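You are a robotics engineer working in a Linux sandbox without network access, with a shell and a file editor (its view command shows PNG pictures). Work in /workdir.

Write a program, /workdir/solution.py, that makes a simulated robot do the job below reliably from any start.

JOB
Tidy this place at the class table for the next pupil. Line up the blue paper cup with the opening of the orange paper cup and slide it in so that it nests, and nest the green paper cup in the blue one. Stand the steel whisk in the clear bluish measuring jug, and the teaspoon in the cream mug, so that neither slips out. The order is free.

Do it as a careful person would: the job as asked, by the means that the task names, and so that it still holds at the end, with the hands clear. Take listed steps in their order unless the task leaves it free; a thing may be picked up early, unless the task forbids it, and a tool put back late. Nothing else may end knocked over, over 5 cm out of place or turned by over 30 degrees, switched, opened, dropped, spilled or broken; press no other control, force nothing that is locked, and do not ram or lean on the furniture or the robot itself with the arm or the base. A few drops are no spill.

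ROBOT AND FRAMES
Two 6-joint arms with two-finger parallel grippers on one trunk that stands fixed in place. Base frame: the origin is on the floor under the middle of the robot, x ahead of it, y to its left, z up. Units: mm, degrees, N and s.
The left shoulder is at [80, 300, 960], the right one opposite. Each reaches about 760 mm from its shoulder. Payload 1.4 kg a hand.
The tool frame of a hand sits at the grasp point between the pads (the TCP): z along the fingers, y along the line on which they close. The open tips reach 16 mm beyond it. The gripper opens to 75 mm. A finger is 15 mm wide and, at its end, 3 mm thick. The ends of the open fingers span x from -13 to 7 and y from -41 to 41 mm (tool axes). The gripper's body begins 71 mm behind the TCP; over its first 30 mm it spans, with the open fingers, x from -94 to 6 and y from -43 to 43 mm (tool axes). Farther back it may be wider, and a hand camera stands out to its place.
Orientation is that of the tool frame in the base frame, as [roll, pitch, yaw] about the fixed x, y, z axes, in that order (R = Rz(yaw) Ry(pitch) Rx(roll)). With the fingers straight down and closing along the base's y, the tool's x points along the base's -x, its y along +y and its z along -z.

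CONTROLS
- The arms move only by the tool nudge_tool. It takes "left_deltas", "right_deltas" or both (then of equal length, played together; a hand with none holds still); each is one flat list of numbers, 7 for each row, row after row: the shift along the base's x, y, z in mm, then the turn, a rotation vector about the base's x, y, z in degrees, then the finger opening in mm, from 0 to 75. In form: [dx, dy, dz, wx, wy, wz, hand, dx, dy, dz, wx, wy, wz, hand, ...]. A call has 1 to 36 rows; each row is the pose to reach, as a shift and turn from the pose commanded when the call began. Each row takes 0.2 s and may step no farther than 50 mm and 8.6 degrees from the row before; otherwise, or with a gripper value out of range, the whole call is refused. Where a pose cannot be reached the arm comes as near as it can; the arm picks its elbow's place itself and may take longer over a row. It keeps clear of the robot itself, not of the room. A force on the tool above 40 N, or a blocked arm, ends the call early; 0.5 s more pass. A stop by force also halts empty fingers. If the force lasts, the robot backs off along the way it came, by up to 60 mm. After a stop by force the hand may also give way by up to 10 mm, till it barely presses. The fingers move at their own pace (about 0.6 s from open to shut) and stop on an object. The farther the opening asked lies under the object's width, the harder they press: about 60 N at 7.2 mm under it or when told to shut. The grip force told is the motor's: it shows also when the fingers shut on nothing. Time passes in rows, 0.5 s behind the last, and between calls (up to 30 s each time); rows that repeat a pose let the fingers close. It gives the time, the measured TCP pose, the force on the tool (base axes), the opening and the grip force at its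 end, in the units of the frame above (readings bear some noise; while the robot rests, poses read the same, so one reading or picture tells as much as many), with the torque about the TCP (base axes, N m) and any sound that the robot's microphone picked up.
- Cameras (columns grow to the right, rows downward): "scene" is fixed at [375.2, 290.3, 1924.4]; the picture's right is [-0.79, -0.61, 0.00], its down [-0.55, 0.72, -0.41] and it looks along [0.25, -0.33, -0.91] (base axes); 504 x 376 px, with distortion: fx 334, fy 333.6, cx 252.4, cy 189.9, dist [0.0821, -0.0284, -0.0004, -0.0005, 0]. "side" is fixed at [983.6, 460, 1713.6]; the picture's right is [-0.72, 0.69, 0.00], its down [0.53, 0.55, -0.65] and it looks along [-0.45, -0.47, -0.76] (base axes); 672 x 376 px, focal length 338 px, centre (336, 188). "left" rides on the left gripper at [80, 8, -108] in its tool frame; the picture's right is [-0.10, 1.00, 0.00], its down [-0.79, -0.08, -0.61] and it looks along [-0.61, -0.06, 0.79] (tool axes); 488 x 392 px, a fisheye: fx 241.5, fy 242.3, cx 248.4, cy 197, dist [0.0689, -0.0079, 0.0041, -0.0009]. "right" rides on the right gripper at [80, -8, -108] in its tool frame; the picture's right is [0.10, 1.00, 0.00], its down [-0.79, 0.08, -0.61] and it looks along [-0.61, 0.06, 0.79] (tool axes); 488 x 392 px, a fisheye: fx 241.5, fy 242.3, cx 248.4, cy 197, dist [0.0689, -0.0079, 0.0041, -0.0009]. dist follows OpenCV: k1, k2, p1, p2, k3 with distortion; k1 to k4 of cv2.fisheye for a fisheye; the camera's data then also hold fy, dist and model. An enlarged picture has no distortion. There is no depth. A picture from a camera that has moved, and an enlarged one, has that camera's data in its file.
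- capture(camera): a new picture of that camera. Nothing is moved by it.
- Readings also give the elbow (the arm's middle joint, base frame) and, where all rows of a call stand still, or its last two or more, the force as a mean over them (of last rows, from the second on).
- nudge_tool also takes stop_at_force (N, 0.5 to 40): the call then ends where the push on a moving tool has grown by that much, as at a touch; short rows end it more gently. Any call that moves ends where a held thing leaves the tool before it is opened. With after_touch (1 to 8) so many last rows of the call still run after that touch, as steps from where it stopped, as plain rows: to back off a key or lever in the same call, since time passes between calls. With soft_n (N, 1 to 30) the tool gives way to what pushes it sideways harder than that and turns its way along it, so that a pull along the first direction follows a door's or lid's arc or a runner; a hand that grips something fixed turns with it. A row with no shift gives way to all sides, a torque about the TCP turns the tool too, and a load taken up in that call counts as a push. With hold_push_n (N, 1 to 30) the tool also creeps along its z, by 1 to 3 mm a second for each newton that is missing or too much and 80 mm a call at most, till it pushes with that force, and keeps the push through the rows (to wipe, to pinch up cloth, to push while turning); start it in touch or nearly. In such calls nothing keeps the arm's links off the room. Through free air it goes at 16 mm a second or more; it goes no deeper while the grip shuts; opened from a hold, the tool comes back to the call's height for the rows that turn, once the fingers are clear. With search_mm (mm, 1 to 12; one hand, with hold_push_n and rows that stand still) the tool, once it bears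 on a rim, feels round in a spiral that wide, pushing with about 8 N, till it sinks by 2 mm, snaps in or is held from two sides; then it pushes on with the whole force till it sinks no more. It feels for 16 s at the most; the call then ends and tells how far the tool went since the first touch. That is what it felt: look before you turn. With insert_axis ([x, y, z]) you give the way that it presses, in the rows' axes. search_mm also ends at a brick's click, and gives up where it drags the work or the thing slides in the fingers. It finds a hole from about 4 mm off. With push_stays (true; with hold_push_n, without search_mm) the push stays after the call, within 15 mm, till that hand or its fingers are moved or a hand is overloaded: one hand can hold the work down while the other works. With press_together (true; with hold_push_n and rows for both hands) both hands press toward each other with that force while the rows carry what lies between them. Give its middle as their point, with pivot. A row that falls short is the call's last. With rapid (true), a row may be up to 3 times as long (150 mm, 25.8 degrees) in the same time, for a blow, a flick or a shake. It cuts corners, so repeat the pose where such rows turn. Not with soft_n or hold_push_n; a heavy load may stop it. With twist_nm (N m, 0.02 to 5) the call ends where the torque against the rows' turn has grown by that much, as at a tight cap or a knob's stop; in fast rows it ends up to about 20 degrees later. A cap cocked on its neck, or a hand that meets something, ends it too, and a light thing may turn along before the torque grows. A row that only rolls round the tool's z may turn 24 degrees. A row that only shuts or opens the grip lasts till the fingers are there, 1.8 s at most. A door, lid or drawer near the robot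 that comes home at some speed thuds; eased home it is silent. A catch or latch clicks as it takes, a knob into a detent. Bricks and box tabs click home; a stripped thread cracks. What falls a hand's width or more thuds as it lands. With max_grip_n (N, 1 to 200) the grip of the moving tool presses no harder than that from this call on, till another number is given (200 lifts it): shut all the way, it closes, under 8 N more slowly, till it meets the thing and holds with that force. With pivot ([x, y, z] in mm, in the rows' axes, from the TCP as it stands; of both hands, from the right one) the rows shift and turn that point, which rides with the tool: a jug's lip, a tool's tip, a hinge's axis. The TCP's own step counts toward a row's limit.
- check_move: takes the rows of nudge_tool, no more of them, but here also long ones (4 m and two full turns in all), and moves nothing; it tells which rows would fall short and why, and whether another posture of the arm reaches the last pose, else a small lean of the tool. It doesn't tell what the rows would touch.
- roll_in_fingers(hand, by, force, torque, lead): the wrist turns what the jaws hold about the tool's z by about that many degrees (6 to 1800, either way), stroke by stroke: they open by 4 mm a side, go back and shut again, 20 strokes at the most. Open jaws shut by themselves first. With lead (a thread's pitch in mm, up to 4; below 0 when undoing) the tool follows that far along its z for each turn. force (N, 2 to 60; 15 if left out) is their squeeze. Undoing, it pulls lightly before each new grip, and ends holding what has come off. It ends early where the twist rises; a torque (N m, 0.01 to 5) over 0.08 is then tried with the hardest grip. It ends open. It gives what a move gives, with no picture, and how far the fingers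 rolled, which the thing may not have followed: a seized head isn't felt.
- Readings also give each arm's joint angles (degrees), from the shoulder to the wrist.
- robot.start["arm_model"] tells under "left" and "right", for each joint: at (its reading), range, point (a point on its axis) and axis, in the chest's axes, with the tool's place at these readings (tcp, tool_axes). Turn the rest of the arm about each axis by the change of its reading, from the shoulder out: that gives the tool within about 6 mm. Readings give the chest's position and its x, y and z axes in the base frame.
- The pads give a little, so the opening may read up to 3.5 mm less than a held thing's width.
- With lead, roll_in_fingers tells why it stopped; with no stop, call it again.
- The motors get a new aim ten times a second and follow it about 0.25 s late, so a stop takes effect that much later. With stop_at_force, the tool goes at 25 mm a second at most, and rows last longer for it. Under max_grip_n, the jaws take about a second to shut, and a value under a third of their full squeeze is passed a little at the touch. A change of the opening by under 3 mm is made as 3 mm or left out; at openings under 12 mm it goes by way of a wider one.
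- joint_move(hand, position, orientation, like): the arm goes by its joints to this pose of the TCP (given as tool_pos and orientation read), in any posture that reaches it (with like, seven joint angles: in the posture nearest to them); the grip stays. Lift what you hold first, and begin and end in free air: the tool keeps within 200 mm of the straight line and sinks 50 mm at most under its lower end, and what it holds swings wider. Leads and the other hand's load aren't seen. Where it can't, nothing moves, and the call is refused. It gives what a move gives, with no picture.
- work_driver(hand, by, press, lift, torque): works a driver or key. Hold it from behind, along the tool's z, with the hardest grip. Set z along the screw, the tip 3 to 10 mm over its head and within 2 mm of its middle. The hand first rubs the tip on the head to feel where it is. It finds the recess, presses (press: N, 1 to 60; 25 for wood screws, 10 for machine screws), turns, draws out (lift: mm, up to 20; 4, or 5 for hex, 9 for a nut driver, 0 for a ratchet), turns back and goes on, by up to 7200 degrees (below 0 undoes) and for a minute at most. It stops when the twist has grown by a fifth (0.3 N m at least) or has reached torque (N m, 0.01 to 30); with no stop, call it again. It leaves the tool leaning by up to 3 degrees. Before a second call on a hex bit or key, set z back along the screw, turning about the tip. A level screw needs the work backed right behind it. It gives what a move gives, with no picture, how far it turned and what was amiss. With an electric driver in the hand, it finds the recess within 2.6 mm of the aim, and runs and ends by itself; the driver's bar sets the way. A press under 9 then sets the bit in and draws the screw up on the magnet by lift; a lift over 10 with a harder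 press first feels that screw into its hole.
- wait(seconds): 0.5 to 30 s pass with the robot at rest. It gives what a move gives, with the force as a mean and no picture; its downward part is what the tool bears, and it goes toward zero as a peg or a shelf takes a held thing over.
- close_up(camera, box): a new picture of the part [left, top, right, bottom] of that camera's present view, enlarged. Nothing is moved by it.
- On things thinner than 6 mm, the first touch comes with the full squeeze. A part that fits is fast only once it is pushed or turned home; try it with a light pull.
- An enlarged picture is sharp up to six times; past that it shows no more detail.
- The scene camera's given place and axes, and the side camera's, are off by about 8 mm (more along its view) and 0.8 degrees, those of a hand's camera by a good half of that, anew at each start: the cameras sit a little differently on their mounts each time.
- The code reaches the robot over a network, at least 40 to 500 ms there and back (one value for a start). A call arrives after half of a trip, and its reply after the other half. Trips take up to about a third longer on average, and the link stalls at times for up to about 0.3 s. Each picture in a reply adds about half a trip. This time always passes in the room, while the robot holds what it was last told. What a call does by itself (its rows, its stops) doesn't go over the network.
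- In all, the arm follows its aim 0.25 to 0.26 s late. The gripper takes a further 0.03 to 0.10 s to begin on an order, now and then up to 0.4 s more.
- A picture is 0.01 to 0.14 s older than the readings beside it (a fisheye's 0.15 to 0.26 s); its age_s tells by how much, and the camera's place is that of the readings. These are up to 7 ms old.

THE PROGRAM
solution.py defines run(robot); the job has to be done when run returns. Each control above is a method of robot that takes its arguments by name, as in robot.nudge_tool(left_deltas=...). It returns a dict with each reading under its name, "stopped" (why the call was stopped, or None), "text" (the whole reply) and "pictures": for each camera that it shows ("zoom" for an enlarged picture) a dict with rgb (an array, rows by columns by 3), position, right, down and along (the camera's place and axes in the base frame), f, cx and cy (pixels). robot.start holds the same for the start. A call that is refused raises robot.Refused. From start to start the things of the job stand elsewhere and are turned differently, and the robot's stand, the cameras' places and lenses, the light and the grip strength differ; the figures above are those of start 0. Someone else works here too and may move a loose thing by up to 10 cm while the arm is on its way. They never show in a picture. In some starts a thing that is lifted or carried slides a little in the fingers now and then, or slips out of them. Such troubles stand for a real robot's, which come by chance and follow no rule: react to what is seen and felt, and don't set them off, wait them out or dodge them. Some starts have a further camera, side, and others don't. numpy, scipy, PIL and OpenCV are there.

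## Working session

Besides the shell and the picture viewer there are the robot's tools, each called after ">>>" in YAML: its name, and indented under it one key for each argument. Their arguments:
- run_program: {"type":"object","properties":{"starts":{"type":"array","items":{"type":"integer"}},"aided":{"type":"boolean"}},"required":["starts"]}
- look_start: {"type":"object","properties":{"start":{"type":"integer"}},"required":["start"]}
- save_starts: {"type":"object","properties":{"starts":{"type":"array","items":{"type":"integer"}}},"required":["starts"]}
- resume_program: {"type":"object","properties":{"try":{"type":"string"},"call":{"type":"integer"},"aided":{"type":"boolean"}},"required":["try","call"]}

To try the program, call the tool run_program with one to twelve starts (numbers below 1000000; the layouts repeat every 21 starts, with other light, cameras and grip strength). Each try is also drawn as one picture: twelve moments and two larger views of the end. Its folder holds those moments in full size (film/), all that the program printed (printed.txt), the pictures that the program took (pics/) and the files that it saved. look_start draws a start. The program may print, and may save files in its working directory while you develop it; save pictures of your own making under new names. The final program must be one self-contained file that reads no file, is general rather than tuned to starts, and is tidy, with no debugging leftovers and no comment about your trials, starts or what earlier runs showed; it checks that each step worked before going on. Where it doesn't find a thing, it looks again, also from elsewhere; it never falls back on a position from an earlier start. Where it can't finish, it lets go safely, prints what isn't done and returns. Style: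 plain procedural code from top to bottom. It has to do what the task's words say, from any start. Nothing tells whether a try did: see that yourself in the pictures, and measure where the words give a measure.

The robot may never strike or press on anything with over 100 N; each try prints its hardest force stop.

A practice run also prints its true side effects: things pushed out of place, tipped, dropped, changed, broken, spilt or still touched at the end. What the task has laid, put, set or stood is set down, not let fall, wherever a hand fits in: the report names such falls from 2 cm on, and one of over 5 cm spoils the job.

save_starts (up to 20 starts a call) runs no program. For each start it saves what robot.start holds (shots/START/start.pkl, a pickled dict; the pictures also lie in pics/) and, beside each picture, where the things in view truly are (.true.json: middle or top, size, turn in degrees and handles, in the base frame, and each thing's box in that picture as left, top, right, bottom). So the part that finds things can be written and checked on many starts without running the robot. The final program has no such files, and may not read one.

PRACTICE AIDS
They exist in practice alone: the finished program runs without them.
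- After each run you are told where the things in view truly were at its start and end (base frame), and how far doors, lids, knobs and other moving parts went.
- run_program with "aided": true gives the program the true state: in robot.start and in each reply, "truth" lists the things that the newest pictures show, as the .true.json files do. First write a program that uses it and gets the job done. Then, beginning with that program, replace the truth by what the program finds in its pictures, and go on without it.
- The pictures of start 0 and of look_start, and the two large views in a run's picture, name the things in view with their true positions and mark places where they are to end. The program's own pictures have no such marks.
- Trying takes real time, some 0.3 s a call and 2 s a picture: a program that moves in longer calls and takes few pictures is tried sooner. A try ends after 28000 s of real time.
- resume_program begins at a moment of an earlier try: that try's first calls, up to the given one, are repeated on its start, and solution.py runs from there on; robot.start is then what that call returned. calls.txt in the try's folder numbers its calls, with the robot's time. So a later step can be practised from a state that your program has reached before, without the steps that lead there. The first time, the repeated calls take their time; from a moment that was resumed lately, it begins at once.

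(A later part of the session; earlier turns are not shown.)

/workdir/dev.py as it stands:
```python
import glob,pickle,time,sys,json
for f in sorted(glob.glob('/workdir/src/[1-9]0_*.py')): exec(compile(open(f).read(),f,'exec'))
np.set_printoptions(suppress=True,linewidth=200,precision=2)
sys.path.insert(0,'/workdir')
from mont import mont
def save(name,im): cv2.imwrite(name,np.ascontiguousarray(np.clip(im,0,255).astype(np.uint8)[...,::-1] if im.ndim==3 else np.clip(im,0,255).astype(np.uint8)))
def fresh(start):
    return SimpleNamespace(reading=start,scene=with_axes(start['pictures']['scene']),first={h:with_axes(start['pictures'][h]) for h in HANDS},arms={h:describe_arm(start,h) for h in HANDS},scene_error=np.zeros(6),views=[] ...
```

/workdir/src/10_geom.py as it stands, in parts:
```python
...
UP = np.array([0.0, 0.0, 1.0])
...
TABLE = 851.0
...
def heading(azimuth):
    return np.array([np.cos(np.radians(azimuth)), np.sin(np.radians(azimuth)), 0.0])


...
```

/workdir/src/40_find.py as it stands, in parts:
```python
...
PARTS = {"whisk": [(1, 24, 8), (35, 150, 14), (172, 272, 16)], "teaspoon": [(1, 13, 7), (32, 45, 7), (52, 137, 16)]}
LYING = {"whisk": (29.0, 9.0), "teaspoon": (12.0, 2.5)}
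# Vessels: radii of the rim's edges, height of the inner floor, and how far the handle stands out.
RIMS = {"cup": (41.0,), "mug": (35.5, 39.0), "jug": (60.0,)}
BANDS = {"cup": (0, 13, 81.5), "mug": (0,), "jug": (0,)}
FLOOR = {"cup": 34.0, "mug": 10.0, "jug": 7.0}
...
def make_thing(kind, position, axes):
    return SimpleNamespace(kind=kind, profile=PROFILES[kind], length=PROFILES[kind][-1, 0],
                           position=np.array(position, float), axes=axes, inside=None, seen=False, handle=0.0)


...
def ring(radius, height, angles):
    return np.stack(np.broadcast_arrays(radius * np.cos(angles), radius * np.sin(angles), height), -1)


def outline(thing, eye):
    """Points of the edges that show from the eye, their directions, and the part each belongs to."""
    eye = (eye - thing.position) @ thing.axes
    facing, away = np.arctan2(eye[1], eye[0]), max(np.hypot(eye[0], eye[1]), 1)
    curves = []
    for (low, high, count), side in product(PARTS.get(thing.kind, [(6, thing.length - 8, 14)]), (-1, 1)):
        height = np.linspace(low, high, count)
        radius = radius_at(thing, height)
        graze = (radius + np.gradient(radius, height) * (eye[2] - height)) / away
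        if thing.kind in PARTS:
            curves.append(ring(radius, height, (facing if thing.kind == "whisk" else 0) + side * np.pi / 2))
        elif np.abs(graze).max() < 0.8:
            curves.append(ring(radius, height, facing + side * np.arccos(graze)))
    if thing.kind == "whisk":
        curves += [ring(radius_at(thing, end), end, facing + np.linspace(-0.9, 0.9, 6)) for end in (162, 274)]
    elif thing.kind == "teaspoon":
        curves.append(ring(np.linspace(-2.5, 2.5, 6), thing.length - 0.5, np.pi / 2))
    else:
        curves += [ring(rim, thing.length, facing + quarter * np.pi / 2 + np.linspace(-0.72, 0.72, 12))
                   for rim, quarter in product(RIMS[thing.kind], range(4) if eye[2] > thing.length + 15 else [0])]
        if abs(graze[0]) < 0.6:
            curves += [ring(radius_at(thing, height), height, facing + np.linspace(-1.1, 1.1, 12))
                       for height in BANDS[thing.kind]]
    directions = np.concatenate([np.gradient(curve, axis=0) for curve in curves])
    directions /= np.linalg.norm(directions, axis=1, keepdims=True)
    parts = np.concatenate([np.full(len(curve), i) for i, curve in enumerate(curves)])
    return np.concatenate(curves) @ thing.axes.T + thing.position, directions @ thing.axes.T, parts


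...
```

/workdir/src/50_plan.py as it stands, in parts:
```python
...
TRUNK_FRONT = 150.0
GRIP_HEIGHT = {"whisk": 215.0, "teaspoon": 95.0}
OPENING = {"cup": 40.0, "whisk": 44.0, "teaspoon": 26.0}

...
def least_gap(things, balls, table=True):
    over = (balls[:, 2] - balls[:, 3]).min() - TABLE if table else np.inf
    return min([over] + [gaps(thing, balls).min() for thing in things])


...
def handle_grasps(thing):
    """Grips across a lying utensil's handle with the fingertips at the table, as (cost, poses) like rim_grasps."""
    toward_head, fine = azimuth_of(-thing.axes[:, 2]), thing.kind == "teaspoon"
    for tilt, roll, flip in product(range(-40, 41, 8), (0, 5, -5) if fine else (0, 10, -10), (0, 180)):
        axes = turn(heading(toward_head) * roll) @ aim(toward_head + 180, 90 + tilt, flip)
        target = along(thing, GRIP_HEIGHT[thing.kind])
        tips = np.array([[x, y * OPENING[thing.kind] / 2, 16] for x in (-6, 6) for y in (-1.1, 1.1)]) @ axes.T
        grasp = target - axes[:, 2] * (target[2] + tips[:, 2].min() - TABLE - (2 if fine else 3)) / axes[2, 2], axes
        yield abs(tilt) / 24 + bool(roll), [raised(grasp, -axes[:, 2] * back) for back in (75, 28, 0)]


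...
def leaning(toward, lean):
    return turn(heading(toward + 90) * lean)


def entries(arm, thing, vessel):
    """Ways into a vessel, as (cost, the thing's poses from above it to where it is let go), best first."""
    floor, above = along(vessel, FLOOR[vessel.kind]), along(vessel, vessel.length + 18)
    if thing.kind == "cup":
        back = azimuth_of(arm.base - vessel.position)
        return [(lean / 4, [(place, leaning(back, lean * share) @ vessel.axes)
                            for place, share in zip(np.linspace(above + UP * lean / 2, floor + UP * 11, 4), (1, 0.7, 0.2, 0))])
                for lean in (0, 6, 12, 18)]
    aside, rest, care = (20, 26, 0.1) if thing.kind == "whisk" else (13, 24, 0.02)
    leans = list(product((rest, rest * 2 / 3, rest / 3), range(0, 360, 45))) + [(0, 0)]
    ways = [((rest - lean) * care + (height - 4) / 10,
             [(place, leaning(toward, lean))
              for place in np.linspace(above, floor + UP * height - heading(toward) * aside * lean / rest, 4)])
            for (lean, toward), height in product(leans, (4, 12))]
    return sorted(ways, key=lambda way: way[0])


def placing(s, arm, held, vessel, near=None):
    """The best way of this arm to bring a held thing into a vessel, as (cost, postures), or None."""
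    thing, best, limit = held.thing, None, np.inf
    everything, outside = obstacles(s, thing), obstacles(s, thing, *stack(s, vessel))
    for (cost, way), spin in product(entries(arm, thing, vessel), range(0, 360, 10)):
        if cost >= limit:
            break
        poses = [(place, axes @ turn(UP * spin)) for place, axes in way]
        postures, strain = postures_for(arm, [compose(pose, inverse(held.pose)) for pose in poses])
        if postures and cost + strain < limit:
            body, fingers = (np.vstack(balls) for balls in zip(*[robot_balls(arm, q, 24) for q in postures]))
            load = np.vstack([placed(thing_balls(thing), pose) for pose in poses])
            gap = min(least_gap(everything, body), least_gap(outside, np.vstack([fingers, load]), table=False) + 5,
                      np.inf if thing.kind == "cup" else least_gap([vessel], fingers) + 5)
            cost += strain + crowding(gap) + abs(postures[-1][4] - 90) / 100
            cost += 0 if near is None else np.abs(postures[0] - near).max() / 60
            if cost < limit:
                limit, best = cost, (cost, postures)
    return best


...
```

View /workdir/v/a.jpg

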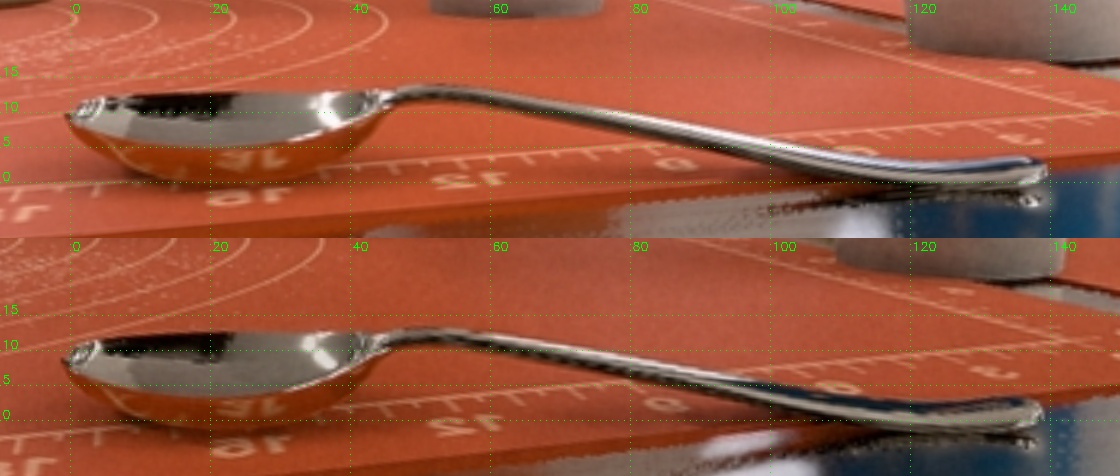

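```bash
cd /workdir; export OMP_NUM_THREADS=1; python3 - <<'E'
s=open('src/40_find.py').read()
s=s.replace('''LYING = {"whisk": (29.0, 9.0), "teaspoon": (12.0, 2.5)}
''','''LYING = {"whisk": (29.0, 9.0), "teaspoon": (12.0, 2.5)}
# How far the teaspoon arches out of its straight line, as (height, bulge toward its upper face).
ARCH = np.array([[0, -3], [25, -0.5], [45, 2], [52, 4], [60, 4], [80, 2], [100, -0.5], [120, -2], [140, -0.5]])
''')
s=s.replace("""        curves.append(ring(np.linspace(-2.5, 2.5, 6), thing.length - 0.5, np.pi / 2))
""","""        curves.append(ring(np.linspace(-2.5, 2.5, 6), thing.length - 0.5, np.pi / 2))
        curves = [curve - np.outer(np.interp(curve[:, 2], *ARCH.T), [1, 0, 0]) for curve in curves]
""")
s=s.replace("inside=None, seen=False, handle=0.0)","handle=0.0,\n                           seen=False, inside=None, bound_for=None, misses=0)")
open('src/40_find.py','w').write(s)
s=open('src/50_plan.py').read()
s=s.replace('''GRIP_HEIGHT = {"whisk": 215.0, "teaspoon": 95.0}
''','''# Where along a utensil it is gripped, and how far the fingertips then stay above the table.
GRIP_HEIGHT = {"whisk": 215.0, "teaspoon": 78.0}
TIP_GAP = {"whisk": 6.5, "teaspoon": 5.5}
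''')
s=s.replace("- TABLE - (2 if fine else 3))","- TABLE - TIP_GAP[thing.kind])")
s=s.replace("with the fingertips at the table,","with the fingertips just over the table,")
s=s.replace("least_gap([vessel], fingers) + 5)","least_gap([vessel], fingers) * 1.5)")
open('src/50_plan.py','w').write(s)
E
cat tplan.py; (python3 tplan.py 0 10 > v/p0.txt & python3 tplan.py 10 20 > v/p1.txt; wait); cat v/p0.txt v/p1.txt | cut -c1-200
```

```text
exec(open('dev.py').read())
def truth_things(truth):
    things={}; cups=list(CUPS)
    for t in truth:
        n=t['name']
        if n=='paper cup': things[cups.pop(0)]=make_thing('cup',[*t['centre'][:2],TABLE],np.eye(3))
        if n in('mug','measuring jug'):
            k=n.split()[-1]; c=np.array(t['centre'])-(19 if k=='mug' else 15)*heading(t['yaw']); things[k]=make_thing(k,[c[0],c[1],TABLE],np.eye(3)); things[k].handle=t['yaw']
        if n in PARTS: things[n]=lying(n,*t['centre'][:2],t['yaw']+180)
    return things
def layout(n):
    s=fresh(pickle.load(open(f'shots/{n}/start.pkl','rb')))
    tr=json.load(open(f'shots/{n}/pics/000_scene.true.json')); tr=tr['things'] if isinstance(tr,dict) else tr
    s.things=truth_things(tr); s.table=SimpleNamespace(front=min(t['centre'][0] for t in tr if t['name']=='baking mat')-250); s.clutter=[]; return s
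if __name__=='__main__':
  for n in range(int(sys.argv[1]),int(sys.argv[2])):
    s=layout(n); out=[]; t0=time.time()
    if len(s.things)<7: print(n,list(s.things)); continue
    for a,b in (('blue cup','orange cup'),('green cup','blue cup'),('teaspoon','mug'),('whisk','jug')):
        th,v=s.things[a],s.things[b]; known={}; r=choose_grasp(s,th,v,th,known); pre=''
        if not r or r.cost>2.5 and th.kind!="cup":
            sh=choose_shift(s,th,v,known,r.cost-0.5 if r else 15)
            if sh:
                pre=f"[{r.cost if r else 99:.1f} {sh[0].arm.hand[0]} {sh[0].cost:.1f}+{sh[1].cost:.1f}] "
                th.position,th.axes=compose(sh[1].poses[-1],holding(th,sh[0].poses[-1]).pose); r=choose_grasp(s,th,v,th,known)
        if r:
            arm=r.arm; p=r.poses[-1]; w=placing(s,arm,holding(th,p),v); p2=pose_at(arm,w[1][-1]); th.position,th.axes=compose(p2,holding(th,p).pose)
            if th.kind=='cup': th.position=v.position+UP*34; th.inside=v
            out.append(f"{a[:2]} {pre}{arm.hand[0]} {r.cost:.1f}({w[0]:.1f}) p{-np.degrees(np.arcsin(p[1][2,2])):.0f}>{-np.degrees(np.arcsin(p2[1][2,2])):.0f}"+(f" L{angle_between(th.axes[:,2],UP):.0f}" if th.kind!='cup' else ''))
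        else: out.append(a[:2]+' NONE')
    print(n,s.table.front,' | '.join(out),round(time.time()-t0),flush=True)
0 400.0 bl l 0.7(0.0) p30>30 | gr l 0.7(0.0) p30>30 | te [99.0 l 0.7+0.0] r 2.3(1.4) p74>20 L8 | wh [99.0 r 0.0+0.0] r 0.0(0.0) p90>1 L26 16
1 450.0 bl r 1.1(0.0) p25>25 | gr l 1.5(0.0) p20>20 | te [99.0 r 1.0+0.3] r 2.9(1.6) p81>20 L16 | wh r 1.2(0.2) p80>-8 L26 11
2 400.0 bl l 1.5(0.0) p20>20 | gr l 1.9(0.0) p16>16 | te [6.1 r 0.7+0.0] r 4.5(3.5) p66>13 L8 | wh r 1.0(0.0) p80>-18 L26 14
3 400.0 bl l 0.2(0.2) p38>38 | gr l 1.5(0.0) p20>20 | te l 4.2(3.7) p82>12 L24 | wh r 0.0(0.0) p90>1 L26 3
4 450.0 bl r 0.7(0.0) p30>30 | gr l 2.8(0.2) p12>12 | te [99.0 r 1.0+0.0] r 3.8(3.4) p82>12 L24 | wh r 1.1(0.1) p80>-8 L26 5
5 350.0 bl l 0.0(0.0) p38>38 | gr l 0.0(0.0) p38>38 | te r 3.1(3.1) pnan>12 L16 | wh r 0.0(0.0) p90>1 L26 6
6 450.0 bl l 0.7(0.0) p30>30 | gr l 1.1(0.0) p25>25 | te [99.0 l 1.7+0.0] r 2.7(1.4) p74>20 L8 | wh r 1.6(0.3) p77>-19 L26 15
7 450.0 bl l 0.7(0.0) p30>30 | gr l 1.1(0.0) p25>25 | te [99.0 l 1.7+0.0] r 2.7(1.4) p74>20 L8 | wh r 1.6(0.3) p77>-19 L26 15
8 450.0 bl l 0.7(0.0) p30>30 | gr l 1.1(0.0) p25>25 | te NONE | wh r 0.7(0.1) p74>-22 L26 11
9 400.0 bl l 0.0(0.0) p38>38 | gr l 0.7(0.0) p30>30 | te [6.2 l 0.7+0.0] l 3.6(3.3) pnan>12 L16 | wh r 0.0(0.0) p90>-18 L26 18
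10 350.0 bl l 0.0(0.0) p38>38 | gr l 0.0(0.0) p38>38 | te [6.9 l 1.0+0.0] r 1.3(0.3) p66>36 L16 | wh r 0.7(0.4) p82>-4 L26 16
11 450.0 bl l 0.7(0.0) p30>30 | gr l 0.8(0.1) p30>30 | te [99.0 l 1.3+0.0] r 4.1(2.8) p58>21 L8 | wh r 2.8(0.3) p77>-24 L26 16
12 400.0 bl l 0.0(0.0) p38>38 | gr l 0.0(0.0) p38>38 | te NONE | wh [4.3 r 0.0+0.0] r 0.0(0.0) p90>-18 L26 19
13 450.0 bl r 1.1(0.0) p25>25 | gr l 1.5(0.0) p20>20 | te [99.0 r 1.0+0.0] r 3.7(2.7) p85>19 L24 | wh r 1.2(0.2) p80>-8 L26 13
14 400.0 bl r 0.7(0.0) p30>30 | gr l 0.7(0.0) p30>30 | te [99.0 l 1.7+0.0] r 1.4(1.2) p82>28 L24 | wh r 1.2(0.2) p80>-8 L26 15
15 400.0 bl l 1.9(0.0) p16>16 | gr l 2.7(0.1) p12>12 | te l 4.1(3.7) p82>12 L24 | wh r 0.5(0.2) p82>-24 L26 4
16 400.0 bl l 0.0(0.0) p38>38 | gr l 0.0(0.0) p38>38 | te [99.0 l 1.7+0.0] r 2.2(1.5) p74>20 L8 | wh r 0.0(0.0) p90>1 L26 16
17 400.0 bl r 0.7(0.0) p30>30 | gr l 0.7(0.0) p30>30 | te [99.0 l 1.7+0.0] r 1.4(1.2) p82>28 L24 | wh r 1.2(0.2) p80>-8 L26 15
18 400.0 bl l 0.0(0.0) p38>38 | gr l 1.1(0.0) p25>25 | te [6.1 r 1.0+0.0] r 2.1(1.5) p74>20 L8 | wh r 0.2(0.2) p90>-12 L26 17
19 400.0 bl r 0.0(0.0) p38>38 | gr l 1.1(0.0) p25>25 | te NONE | wh r 0.9(0.2) p74>-22 L26 10/workdir/tplan.py:29: RuntimeWarning: invalid value encountered in arcsin
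  out.append(f"{a[:2]} {pre}{arm.hand[0]} {r.cost:.1f}({w[0]:.1f}) p{-np.degrees(np.arcsin(p[1][2,2])):.0f}>{-np.degrees(np.arcsin(p2[1][2,2])):.0f}"+(f" L{angle_between(th.axes[:,2],UP):.0f}" if th.kind!='cup' else ''))
```

```bash
cd /workdir; export OMP_NUM_THREADS=1; grep -H -B1 pressed runs/01[1-7]*/log.txt runs/01[1-7]*/printed.txt 2>/dev/null | grep -v '^--' | sed -E 's/runs\/([0-9]+_start[0-9]+)\/[a-z.]+[-:] +/\1 /' | awk '{$2="";$3="";print}' | cut -c1-80 | paste - - | cut -c1-170 | head -40
python3 - <<'E'
s=open('src/50_plan.py').read()
s=s.replace('"teaspoon": 78.0}','"teaspoon": 85.0}').replace('"teaspoon": 5.5}','"teaspoon": 4.5}')
s=s.replace("""    leans = list(product((rest, rest * 2 / 3, rest / 3), range(0, 360, 45))) + [(0, 0)]
    ways = [((rest - lean) * care + (height - 4) / 10,
             [(place, leaning(toward, lean))
              for place in np.linspace(above, floor + UP * height - heading(toward) * aside * lean / rest, 4)])
            for (lean, toward), height in product(leans, (4, 12))]
""","""    slants = [(rest * share, aside * share) for share in (1, 2 / 3, 1 / 3)] + [(rest * 2 / 3, 0), (rest / 3, -aside / 2), (0, -aside)]
    ways = [((rest - lean) * care + (height - 4) / 12,
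             [(place, leaning(toward, lean)) for place in np.linspace(above, floor + UP * height - heading(toward) * back, 4)])
            for (lean, back), toward, height in product(slants, range(0, 360, 45), (4, 13))]
""")
open('src/50_plan.py','w').write(s)
E
sed -i 's/np.arcsin(p\[1\]\[2,2\])/np.arcsin(np.clip(p[1][2,2],-1,1))/' tplan.py
(python3 tplan.py 0 10 > v/p0.txt & python3 tplan.py 10 20 > v/p1.txt; wait); cat v/p0.txt v/p1.txt | cut -d'|' -f3- | cut -c1-200
```

```text
012_start0   err [-1.2 -0.2 1.9] 0.1 F [-3.4 2.5 2.8] w 26.4 0.0	012_start0   err [-0.7 0.1 1.6] 0.5 F [ 2.5 -1.6 10.7] w 26.1 0.0 pressed
012_start0   err [-0.1 1.5 2.1] 0.3 F [ 3.9 -2.5 4.2] w 26.1 0.1	012_start0   err [-0.2 1.1 1.4] 0.3 F [ 3.7 -2.2 10.7] w 25.8 0.1 pressed
012_start0   err [ 2.7 -0.3 0.5] 0.5 F [ 0.5 -0.2 4.1] w 43.8 0.0	012_start0   err [ 3. -1.4 0.8] 0.2 F [3.4 0.3 2.5] w 44.1 0.0 pressed
012_start0   err [ 3.7 -0.4 1. ] 0.9 F [ 2.9 -0.7 3.1] w 43.5 0.0	012_start0   err [ 3.9 -0.6 0.8] 0.9 F [ 3.3 -1.9 5.3] w 43.5 0.0 pressed
013_start5   err [-0.7 0. 2.3] 0.3 F [-0.1 -0.3 3.9] w 26.2 0.0	013_start5   err [-0.7 0.3 1.9] 0.4 F [ 4.1 2.2 10.8] w 26.2 0.0 pressed
013_start5   err [-0.9 -0.1 2.5] 0.2 F [-0.6 -0.1 3.1] w 25.9 0.2	013_start5   err [-1.3 0.8 1.8] 0.4 F [ 1. 0.5 10.4] w 25.9 0.1 pressed
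013_start5   err [-0.3 -0.4 2.7] 0.3 F [-0.1 -0.1 3.6] w 25.7 0.1	013_start5   err [-0.3 0.7 2. ] 0.5 F [ 2.2 0.8 12.2] w 25.9 0.3 pressed
013_start5   err [-0.4 -0.3 2.3] 0.2 F [-0.2 0. 3.8] w 24.2 0.6	013_start5   err [0.6 1.3 2. ] 0.5 F [ 1.7 1.7 12.1] w 24.2 0.6 pressed
013_start5   err [0. 0.3 2.5] 0.3 F [0.5 1.7 4.6] w 25.9 0.0	013_start5   err [-0.1 0.1 1.8] 0.7 F [-1.1 -1.4 10. ] w 25.9 0.2 pressed
014_start0   err [0.8 0.3 2.2] 0.2 F [2.4 0.3 4.3] w 26.4 0.1	014_start0   err [0.6 0.5 1.1] 1.3 F [ 2.9 -2.3 10. ] w 26.4 0.0 pressed
014_start0   err [0.2 1. 2.1] 0.6 F [ 3. -0.7 3.7] w 27.3 0.1	014_start0   err [1.2 2. 1.2] 0.9 F [ 3.3 -1.8 10.1] w 27.3 0.1 pressed
014_start0   err [ 0.7 -0.4 1.8] 0.4 F [ 0.7 -0.8 3.9] w 26.1 0.1	014_start0   err [ 1.2 -0.1 1.2] 0.6 F [ 3.3 -0.6 10.6] w 25.8 0.1 pressed
014_start0   err [ 0.5 -0.2 2. ] 0.2 F [0.5 0.5 4. ] w 26.7 0.0	014_start0   err [0.6 0.6 1.2] 0.8 F [ 1.1 -1.3 10.2] w 26.4 0.1 pressed
014_start0   err [-0.3 -0.1 1.7] 0.3 F [ 0.9 -0.4 4.1] w 27.0 0.1	014_start0   err [0.3 0.4 0.9] 0.3 F [ 2.9 -3. 12.1] w 27.0 0.0 pressed
015_start0   err [-0.1 -1. 0.1] 0.3 F [1.8 0.5 3.1] w 26.4 0.1	015_start0   err [ 0. -0.7 -0.3] 0.6 F [ 2. -2.5 6.5] w 26.4 0.1 pressed
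015_start0   err [0.3 1.9 0.1] 0.2 F [0.7 0.4 3.2] w 26.1 0.0	015_start0   err [ 0.2 1.6 -0.4] 0.4 F [ 4.1 -2. 9.1] w 26.1 0.0 pressed
015_start0   err [0.1 0.8 0.1] 0.1 F [-0.3 -0.3 2.6] w 27.0 0.0	015_start0   err [ 0.1 0.5 -0.4] 0.4 F [ 2.5 -2.5 6.8] w 27.0 0.0 pressed
015_start0   err [0.5 2.4 0. ] 0.1 F [ 1.4 -0.6 3.6] w 25.5 0.1	015_start0   err [ 0.2 2. -0.4] 0.6 F [ 5.5 -3. 8.4] w 25.5 0.1 pressed
015_start0   err [ 0.8 -0.2 0.3] 0.2 F [ 1.2 -0.8 2.5] w 26.1 0.0	015_start0   err [ 1.1 0.5 -0.3] 0.1 F [ 3.8 -2.6 7.4] w 26.1 0.1 pressed
015_start0   err [-0.7 -1.6 -0.1] 0.1 F [ 0.1 -0.2 2.5] w 27.0 0.1	015_start0   err [ 0.3 0.2 -0.3] 0.2 F [ 3.9 -3.9 6.3] w 27.0 0.0 pressed
015_start0   err [0.1 0.3 0.1] 0.3 F [-0.3 0.7 3.7] w 25.5 0.0	015_start0   err [ 0.4 0.4 -0.6] 0.2 F [ 2.5 -1.9 7.3] w 25.5 0.0 pressed
015_start0   err [-0.3 -0.2 0.1] 0.2 F [ 1.8 -0.6 3.1] w 25.8 0.1	015_start0   err [ 0.1 0.6 -0.2] 0.2 F [ 3.1 -3.2 8.4] w 25.5 0.1 pressed
015_start0   err [-0.2 -0.8 0. ] 0.2 F [0. 0.2 2.7] w 27.0 0.0	015_start0   err [ 0.5 -0.2 -0.3] 0.2 F [ 2.4 -1.4 6.9] w 26.7 0.0 pressed
015_start0   err [-0.2 -0.4 -0.1] 0.3 F [-2.2 2. 2.3] w 25.5 0.1	015_start0   err [ 0.2 0.5 -0.3] 0.1 F [ 2.6 -2.8 7.5] w 25.5 0.0 pressed
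015_start0   err [-0.4 1.1 0.2] 0.2 F [0.6 0.8 3.4] w 26.1 0.0	015_start0   err [-0.3 0.9 -0.3] 0.2 F [ 1.7 -0.7 6.5] w 26.1 0.1 pressed
015_start0   err [-0.4 -0.3 0.1] 0.4 F [ 3.8 -2.2 3.1] w 27.0 0.0	015_start0   err [-0.4 -0.2 -0.2] 0.1 F [ 3. -1.7 5.7] w 27.0 0.0 pressed
016_start0   err [-1.6 -1.2 0.3] 0.1 F [ 0.8 -0.7 1.8] w 26.4 0.1	016_start0   err [-0.7 0.2 -0.4] 0.2 F [ 1.6 -1. 7.2] w 26.4 0.1 pressed
016_start0   err [ 0.5 1. -1. ] 0.1 F [-2.5 -4.2 -0.6] w 26.1 0.2	016_start0   err [ 2.9 2.4 -2.3] 1.4 F [-0.8 1.4 4.4] w 26.1 0.1 pressed
017_start1   err [-0.6 -0.4 0.9] 0.2 F [-6.6 -2. 0.3] w 26.2 0.1	017_start1   err [ 2.6 1.5 -0.2] 0.9 F [1.7 0.4 5. ] w 26.2 0.2 pressed
017_start1   err [ 0.4 -0.1 1.9] 0.4 F [-3.6 -2. 0.4] w 25.9 0.0	017_start1   err [3.3 1. 0.1] 1.4 F [-0.7 0.9 4.7] w 25.9 0.2 pressed
017_start1   err [ 0.3 -0.5 0.5] 0.2 F [5.7 1.9 3.9] w 25.9 0.2	017_start1   err [ 0.7 -1.5 0. ] 0.3 F [4.1 2.1 7.4] w 25.9 0.7 pressed
017_start5   err [0.2 0.1 0.1] 0.2 F [1.4 0.6 2.5] w 26.2 0.1	017_start5   err [ 0.3 0.4 -0.4] 0.2 F [4.7 1.9 8.4] w 26.2 0.1 pressed
 te [99.0 l 0.7+0.0] r 1.3(1.1) p74>19 L8 | wh [99.0 r 0.0+0.0] r 0.0(0.0) p90>1 L26 22
 te [99.0 r 1.0+0.0] r 2.0(1.2) p82>12 L24 | wh r 1.2(0.2) p80>-8 L26 12
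 te l 3.7(2.0) p73>9 L8 | wh r 1.0(0.0) p80>-18 L26 18
 te l 2.3(1.4) p82>12 L24 | wh r 0.0(0.0) p90>1 L26 4
 te [99.0 r 1.0+0.0] r 1.8(1.2) p82>12 L24 | wh r 1.1(0.1) p80>-8 L26 9
 te r 1.8(1.8) p90>11 L16 | wh r 0.0(0.0) p90>1 L26 8
 te [99.0 l 1.7+0.0] r 1.5(0.5) p66>20 L0 | wh r 1.6(0.3) p77>-19 L26 19
 te [99.0 l 1.7+0.0] r 1.5(0.5) p66>20 L0 | wh r 1.6(0.3) p77>-19 L26 19
 te [99.0 l 1.0+0.2] l 4.6(3.2) p81>4 L0 | wh r 0.7(0.1) p74>-22 L26 18
 te l 3.5(2.5) p82>11 L24 | wh r 0.0(0.0) p90>-18 L26 6
 te [5.7 l 1.0+0.0] r 0.9(0.2) p74>28 L16 | wh r 0.7(0.4) p82>-4 L26 19
 te [99.0 l 1.3+0.3] r 2.2(1.1) p74>15 L8 | wh r 2.8(0.3) p77>-24 L26 25
 te [5.8 l 0.7+0.0] l 3.9(4.4) p90>3 L8 | wh [4.3 r 0.0+0.0] r 0.0(0.0) p90>-18 L26 27
 te [99.0 r 1.0+0.0] r 2.0(1.2) p82>12 L24 | wh r 1.2(0.2) p80>-8 L26 12
 te [99.0 r 1.0+0.0] r 1.6(1.3) p82>12 L24 | wh r 1.2(0.2) p80>-8 L26 13
 te l 2.1(1.5) p82>12 L24 | wh r 0.5(0.2) p82>-24 L26 6
 te [99.0 r 1.3+0.0] r 1.2(1.1) p90>12 L16 | wh r 0.0(0.0) p90>1 L26 22
 te [99.0 r 1.0+0.0] r 1.6(1.3) p82>12 L24 | wh r 1.2(0.2) p80>-8 L26 13
 te l 4.2(3.9) p82>4 L16 | wh r 0.2(0.2) p90>-12 L26 8
 te [99.0 r 2.0+0.0] r 4.7(3.3) p81>4 L0 | wh r 0.9(0.2) p74>-22 L26 17
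```

```bash
cd /workdir; export OMP_NUM_THREADS=1; sed -i 's/"teaspoon": 85.0}/"teaspoon": 90.0}/; s/"teaspoon": 4.5}/"teaspoon": 4.0}/' src/50_plan.py
(python3 tplan.py 0 10 > v/p0.txt & python3 tplan.py 10 20 > v/p1.txt; wait); cat v/p0.txt v/p1.txt | cut -d'|' -f3 | paste - - | cut -c1-200; sed -n 110,248p src/30_calib.py
```

```text
 te [5.1 l 0.7+0.0] r 1.2(0.6) p74>12 L0 	 te [99.0 r 1.3+0.0] r 2.1(1.3) p82>12 L24 
 te l 2.8(1.1) p73>9 L8 	 te l 2.6(1.5) p82>12 L24 
 te [99.0 r 1.3+0.0] r 1.9(1.3) p82>12 L24 	 te r 1.2(1.0) p90>9 L16 
 te [99.0 l 1.7+0.0] r 1.5(0.5) p66>20 L0 	 te [99.0 l 1.7+0.0] r 1.5(0.5) p66>20 L0 
 te [99.0 l 1.0+0.1] l 3.6(2.2) p81>4 L0 	 te l 4.0(2.8) p82>4 L16 
 te [6.1 l 1.3+0.0] r 0.8(0.2) p82>20 L16 	 te [99.0 l 1.7+0.0] r 1.5(0.6) p74>12 L0 
 te [6.5 r 0.7+0.0] l 3.6(1.9) p73>6 L8 	 te [99.0 r 1.3+0.0] r 2.1(1.3) p82>12 L24 
 te [6.0 r 1.3+0.0] r 1.7(1.3) p82>12 L24 	 te l 2.4(1.6) p82>12 L24 
 te [99.0 l 1.7+0.0] r 0.8(0.5) p82>12 L8 	 te [6.0 r 1.3+0.0] r 1.7(1.3) p82>12 L24 
 te [3.3 l 0.3+0.0] l 1.4(0.7) p74>12 L0 	 te [99.0 r 2.0+0.0] r 4.1(2.8) p81>4 L16 


def match_patches(s, camera, lines, sigma):
    """Pair patches of a hand picture with the table map: pixels, table points and their weights."""
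    points = on_level(camera["position"], lines @ camera["axes"].T, TABLE)
    u, v = (points[..., 1] - AREA[2]).astype(np.float32), (points[..., 0] - AREA[0]).astype(np.float32)
    mask = cv2.remap(s.table.usable, u, v, cv2.INTER_NEAREST) & lit_pixels(camera) & seen_sharply(camera, points)
    expected = contrast(cv2.remap(s.table.print, u, v, cv2.INTER_LINEAR), mask, sigma)
    seen = contrast(np.minimum(paleness(camera["rgb"]), 0.75), mask, sigma)
    core = cv2.erode(mask, disc(1))
    slope_v, slope_u = np.gradient((expected + seen) / 2) * core

    def cells(values):
        return cv2.blur(values.astype(np.float32), (21, 21))[8::16, 8::16]

    likeness = cells(expected * seen) / np.sqrt(cells(expected ** 2) * cells(seen ** 2) + 1e-3)
    keep = (likeness > (0.6 if sigma < 1.2 else 0.25)) & (cells(core) > 0.4)
    slopes = (slope_u, slope_v)
    tensor = np.stack([np.stack([cells(a * b)[keep] for a in slopes], -1) for b in slopes], -1)
    pull = np.stack([cells(a * (expected - seen))[keep] for a in slopes], -1)
    size = np.trace(tensor, axis1=1, axis2=2)[:, None, None] + 1e-9
    tensor, pull = tensor / size + 0.01 * np.eye(2), pull / size[:, 0]
    pixels = pixel_grid(camera)[8::16, 8::16][keep] + np.linalg.solve(tensor, pull[..., None])[..., 0]
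    return pixels, points[8::16, 8::16][keep], np.linalg.cholesky(tensor) * likeness[keep][:, None, None] ** 2


def patch_misfit(camera, pixels, points, weights):
    return np.einsum("ni,nij->nj", project(camera, points) - pixels, weights)


def register(s, arm, picture, wide):
    """Match a hand picture to the table map; gives the patches that agree, or None."""
    camera = true_camera(arm, picture)
    lines = sight_lines(dict(camera, axes=np.eye(3)), pixel_grid(camera))
    pivot, best = camera["position"] - camera["axes"] @ arm.lens[1].T @ arm.lens[0], None
    for error in rough_places(s, camera, pivot, wide):
        for sigma in (3, 3, 2, 2, 2, 1.3, 1.3, 0.9, 0.9):
            patches = match_patches(s, shifted(camera, error), lines, sigma)
            if len(patches[0]) < 10:
                break
            error = least_squares(
                lambda e, e0=error: np.r_[patch_misfit(shifted(camera, e), *patches).ravel(), (e - e0) / [3, 3, 3, 10, 10, 10]],
                error, loss="soft_l1", f_scale=0.3 * sigma, max_nfev=8).x
        else:
            agree = np.linalg.norm(patch_misfit(shifted(camera, error), *patches), axis=1) < 0.5
            if agree.sum() >= 40 and (best is None or agree.sum() > len(best[0])):
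                best = [part[agree] for part in patches]
    if best is None:
        return None
    lines = (best[1] - s.table.camera["position"]) @ s.table.camera["axes"]
    return SimpleNamespace(arm=arm, picture=picture, pixels=best[0], scene_lines=lines, weights=best[2])


def find_fingertips(arm, pictures):
    """Pixels of the open fingertips: the tops of the two wedges that never show the mat's colour."""
    rgb = np.array([blur(picture["rgb"].astype(np.float32), 0.6) for picture in pictures])
    redness = (rgb[..., 0] - rgb[..., 2]).max(0)
    tips = []
    for u, v in project(camera_on(arm, (np.zeros(3), np.eye(3)), pictures[0]), FINGERTIPS).astype(int):
        window = redness[v - 22:v + 36, u - 24:u + 25]
        _, labels = cv2.connectedComponents((window < 0.5 * np.percentile(window, 70)).astype(np.uint8))
        finger = np.bincount(labels[-1], minlength=2)[1:].argmax() + 1
        rows, columns = np.nonzero(labels == finger)
        if len(rows) < 40 or rows.min() == 0 or (rows < rows.min() + 4).sum() > 30:
            return None
        top = rows < rows.min() + 2
        tips.append([u - 24 + columns[top].mean(), v - 22 + rows.min() - 0.5])
    return np.array(tips)


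def view_misfit(s, view):
    scene = scene_camera(s, s.scene)
    points = on_level(scene["position"], view.scene_lines @ scene["axes"].T, TABLE)
    return patch_misfit(true_camera(view.arm, view.picture), view.pixels, points, view.weights)


def adjust(s):
    """Fit the errors of the overhead camera and of both arms to all registered views."""
    spread = np.r_[SCENE_SPREAD, ARM_SPREAD, ARM_SPREAD]

    def misfit(values):
        s.scene_error, s.arms["left"].error, s.arms["right"].error = np.split(values * spread, [6, 24])
        parts = [values] + [view_misfit(s, view).ravel() / 1.5 for view in s.views]
        for arm in s.arms.values():
            if arm.tips is not None:
                camera = camera_on(arm, (np.zeros(3), np.eye(3)), s.first[arm.hand])
                parts.append((project(camera, FINGERTIPS) - arm.tips).ravel() / 0.7)
        return np.concatenate(parts)

    start = np.r_[s.scene_error, s.arms["left"].error, s.arms["right"].error] / spread
    misfit(least_squares(misfit, start, method="lm", max_nfev=400).x)


def parked(arm):
    return PARKED + arm.error[:6]


def raise_hand(s, arm):
    """Lift a hand straight up, tipping it no more than its reach needs, and swing it aside."""
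    position, axes = pose_now(s, arm)
    sideways, path = unit(cross(position - arm.base, UP)), []
    for lift in range(20, 201, 20):
        tipped = [joints_for(arm, (position + UP * lift, turn(sideways * tip) @ axes)) for tip in range(60)]
        path += [q for q in tipped if joint_room(arm, q) > 4][:1]
    follow(s, arm, path + [parked(arm)])


def calibrate(s, arm):
    """Look at the mats from several postures and fit the arm's errors; tells whether it worked."""
    pictures = []
    for x, y, z, azimuth, pitch, roll in CALIBRATION_VIEWS:
        q = joints_for(arm, (np.array([x, y * arm.side, z]), aim(azimuth * arm.side, pitch, roll * arm.side)))
        q = np.clip(q, arm.limits[:, 0] + 3, arm.limits[:, 1] - 10)
        follow(s, arm, [q])
        pictures.append(hand_picture(s, arm))
        s.glimpses.append((arm, pictures[-1]))
        known = sum(view.arm is arm for view in s.views)
        view = register(s, arm, pictures[-1], wide=known < 1) or register(s, arm, pictures[-1], wide=True)
        if view:
            s.views.append(view)
            adjust(s)
    arm.tips = find_fingertips(arm, pictures)
    adjust(s)
    follow(s, arm, [parked(arm)])
    return sum(view.arm is arm for view in s.views) >= 3


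def hand_picture(s, arm):
    s.reading = s.robot.wait(seconds=0.5)
    return picture_of(s.robot.capture(camera=arm.hand))


def begin(robot):
    start = robot.start
    return SimpleNamespace(
        robot=robot, reading=start, scene=with_axes(start["pictures"]["scene"]), scene_error=np.zeros(6),
        first={hand: with_axes(start["pictures"][hand]) for hand in HANDS},
        arms={hand: describe_arm(start, hand) for hand in HANDS}, views=[], glimpses=[], clutter=[],
        things={name: make_thing(name.split()[-1], np.zeros(3), np.eye(3)) for name in NAMES})
```

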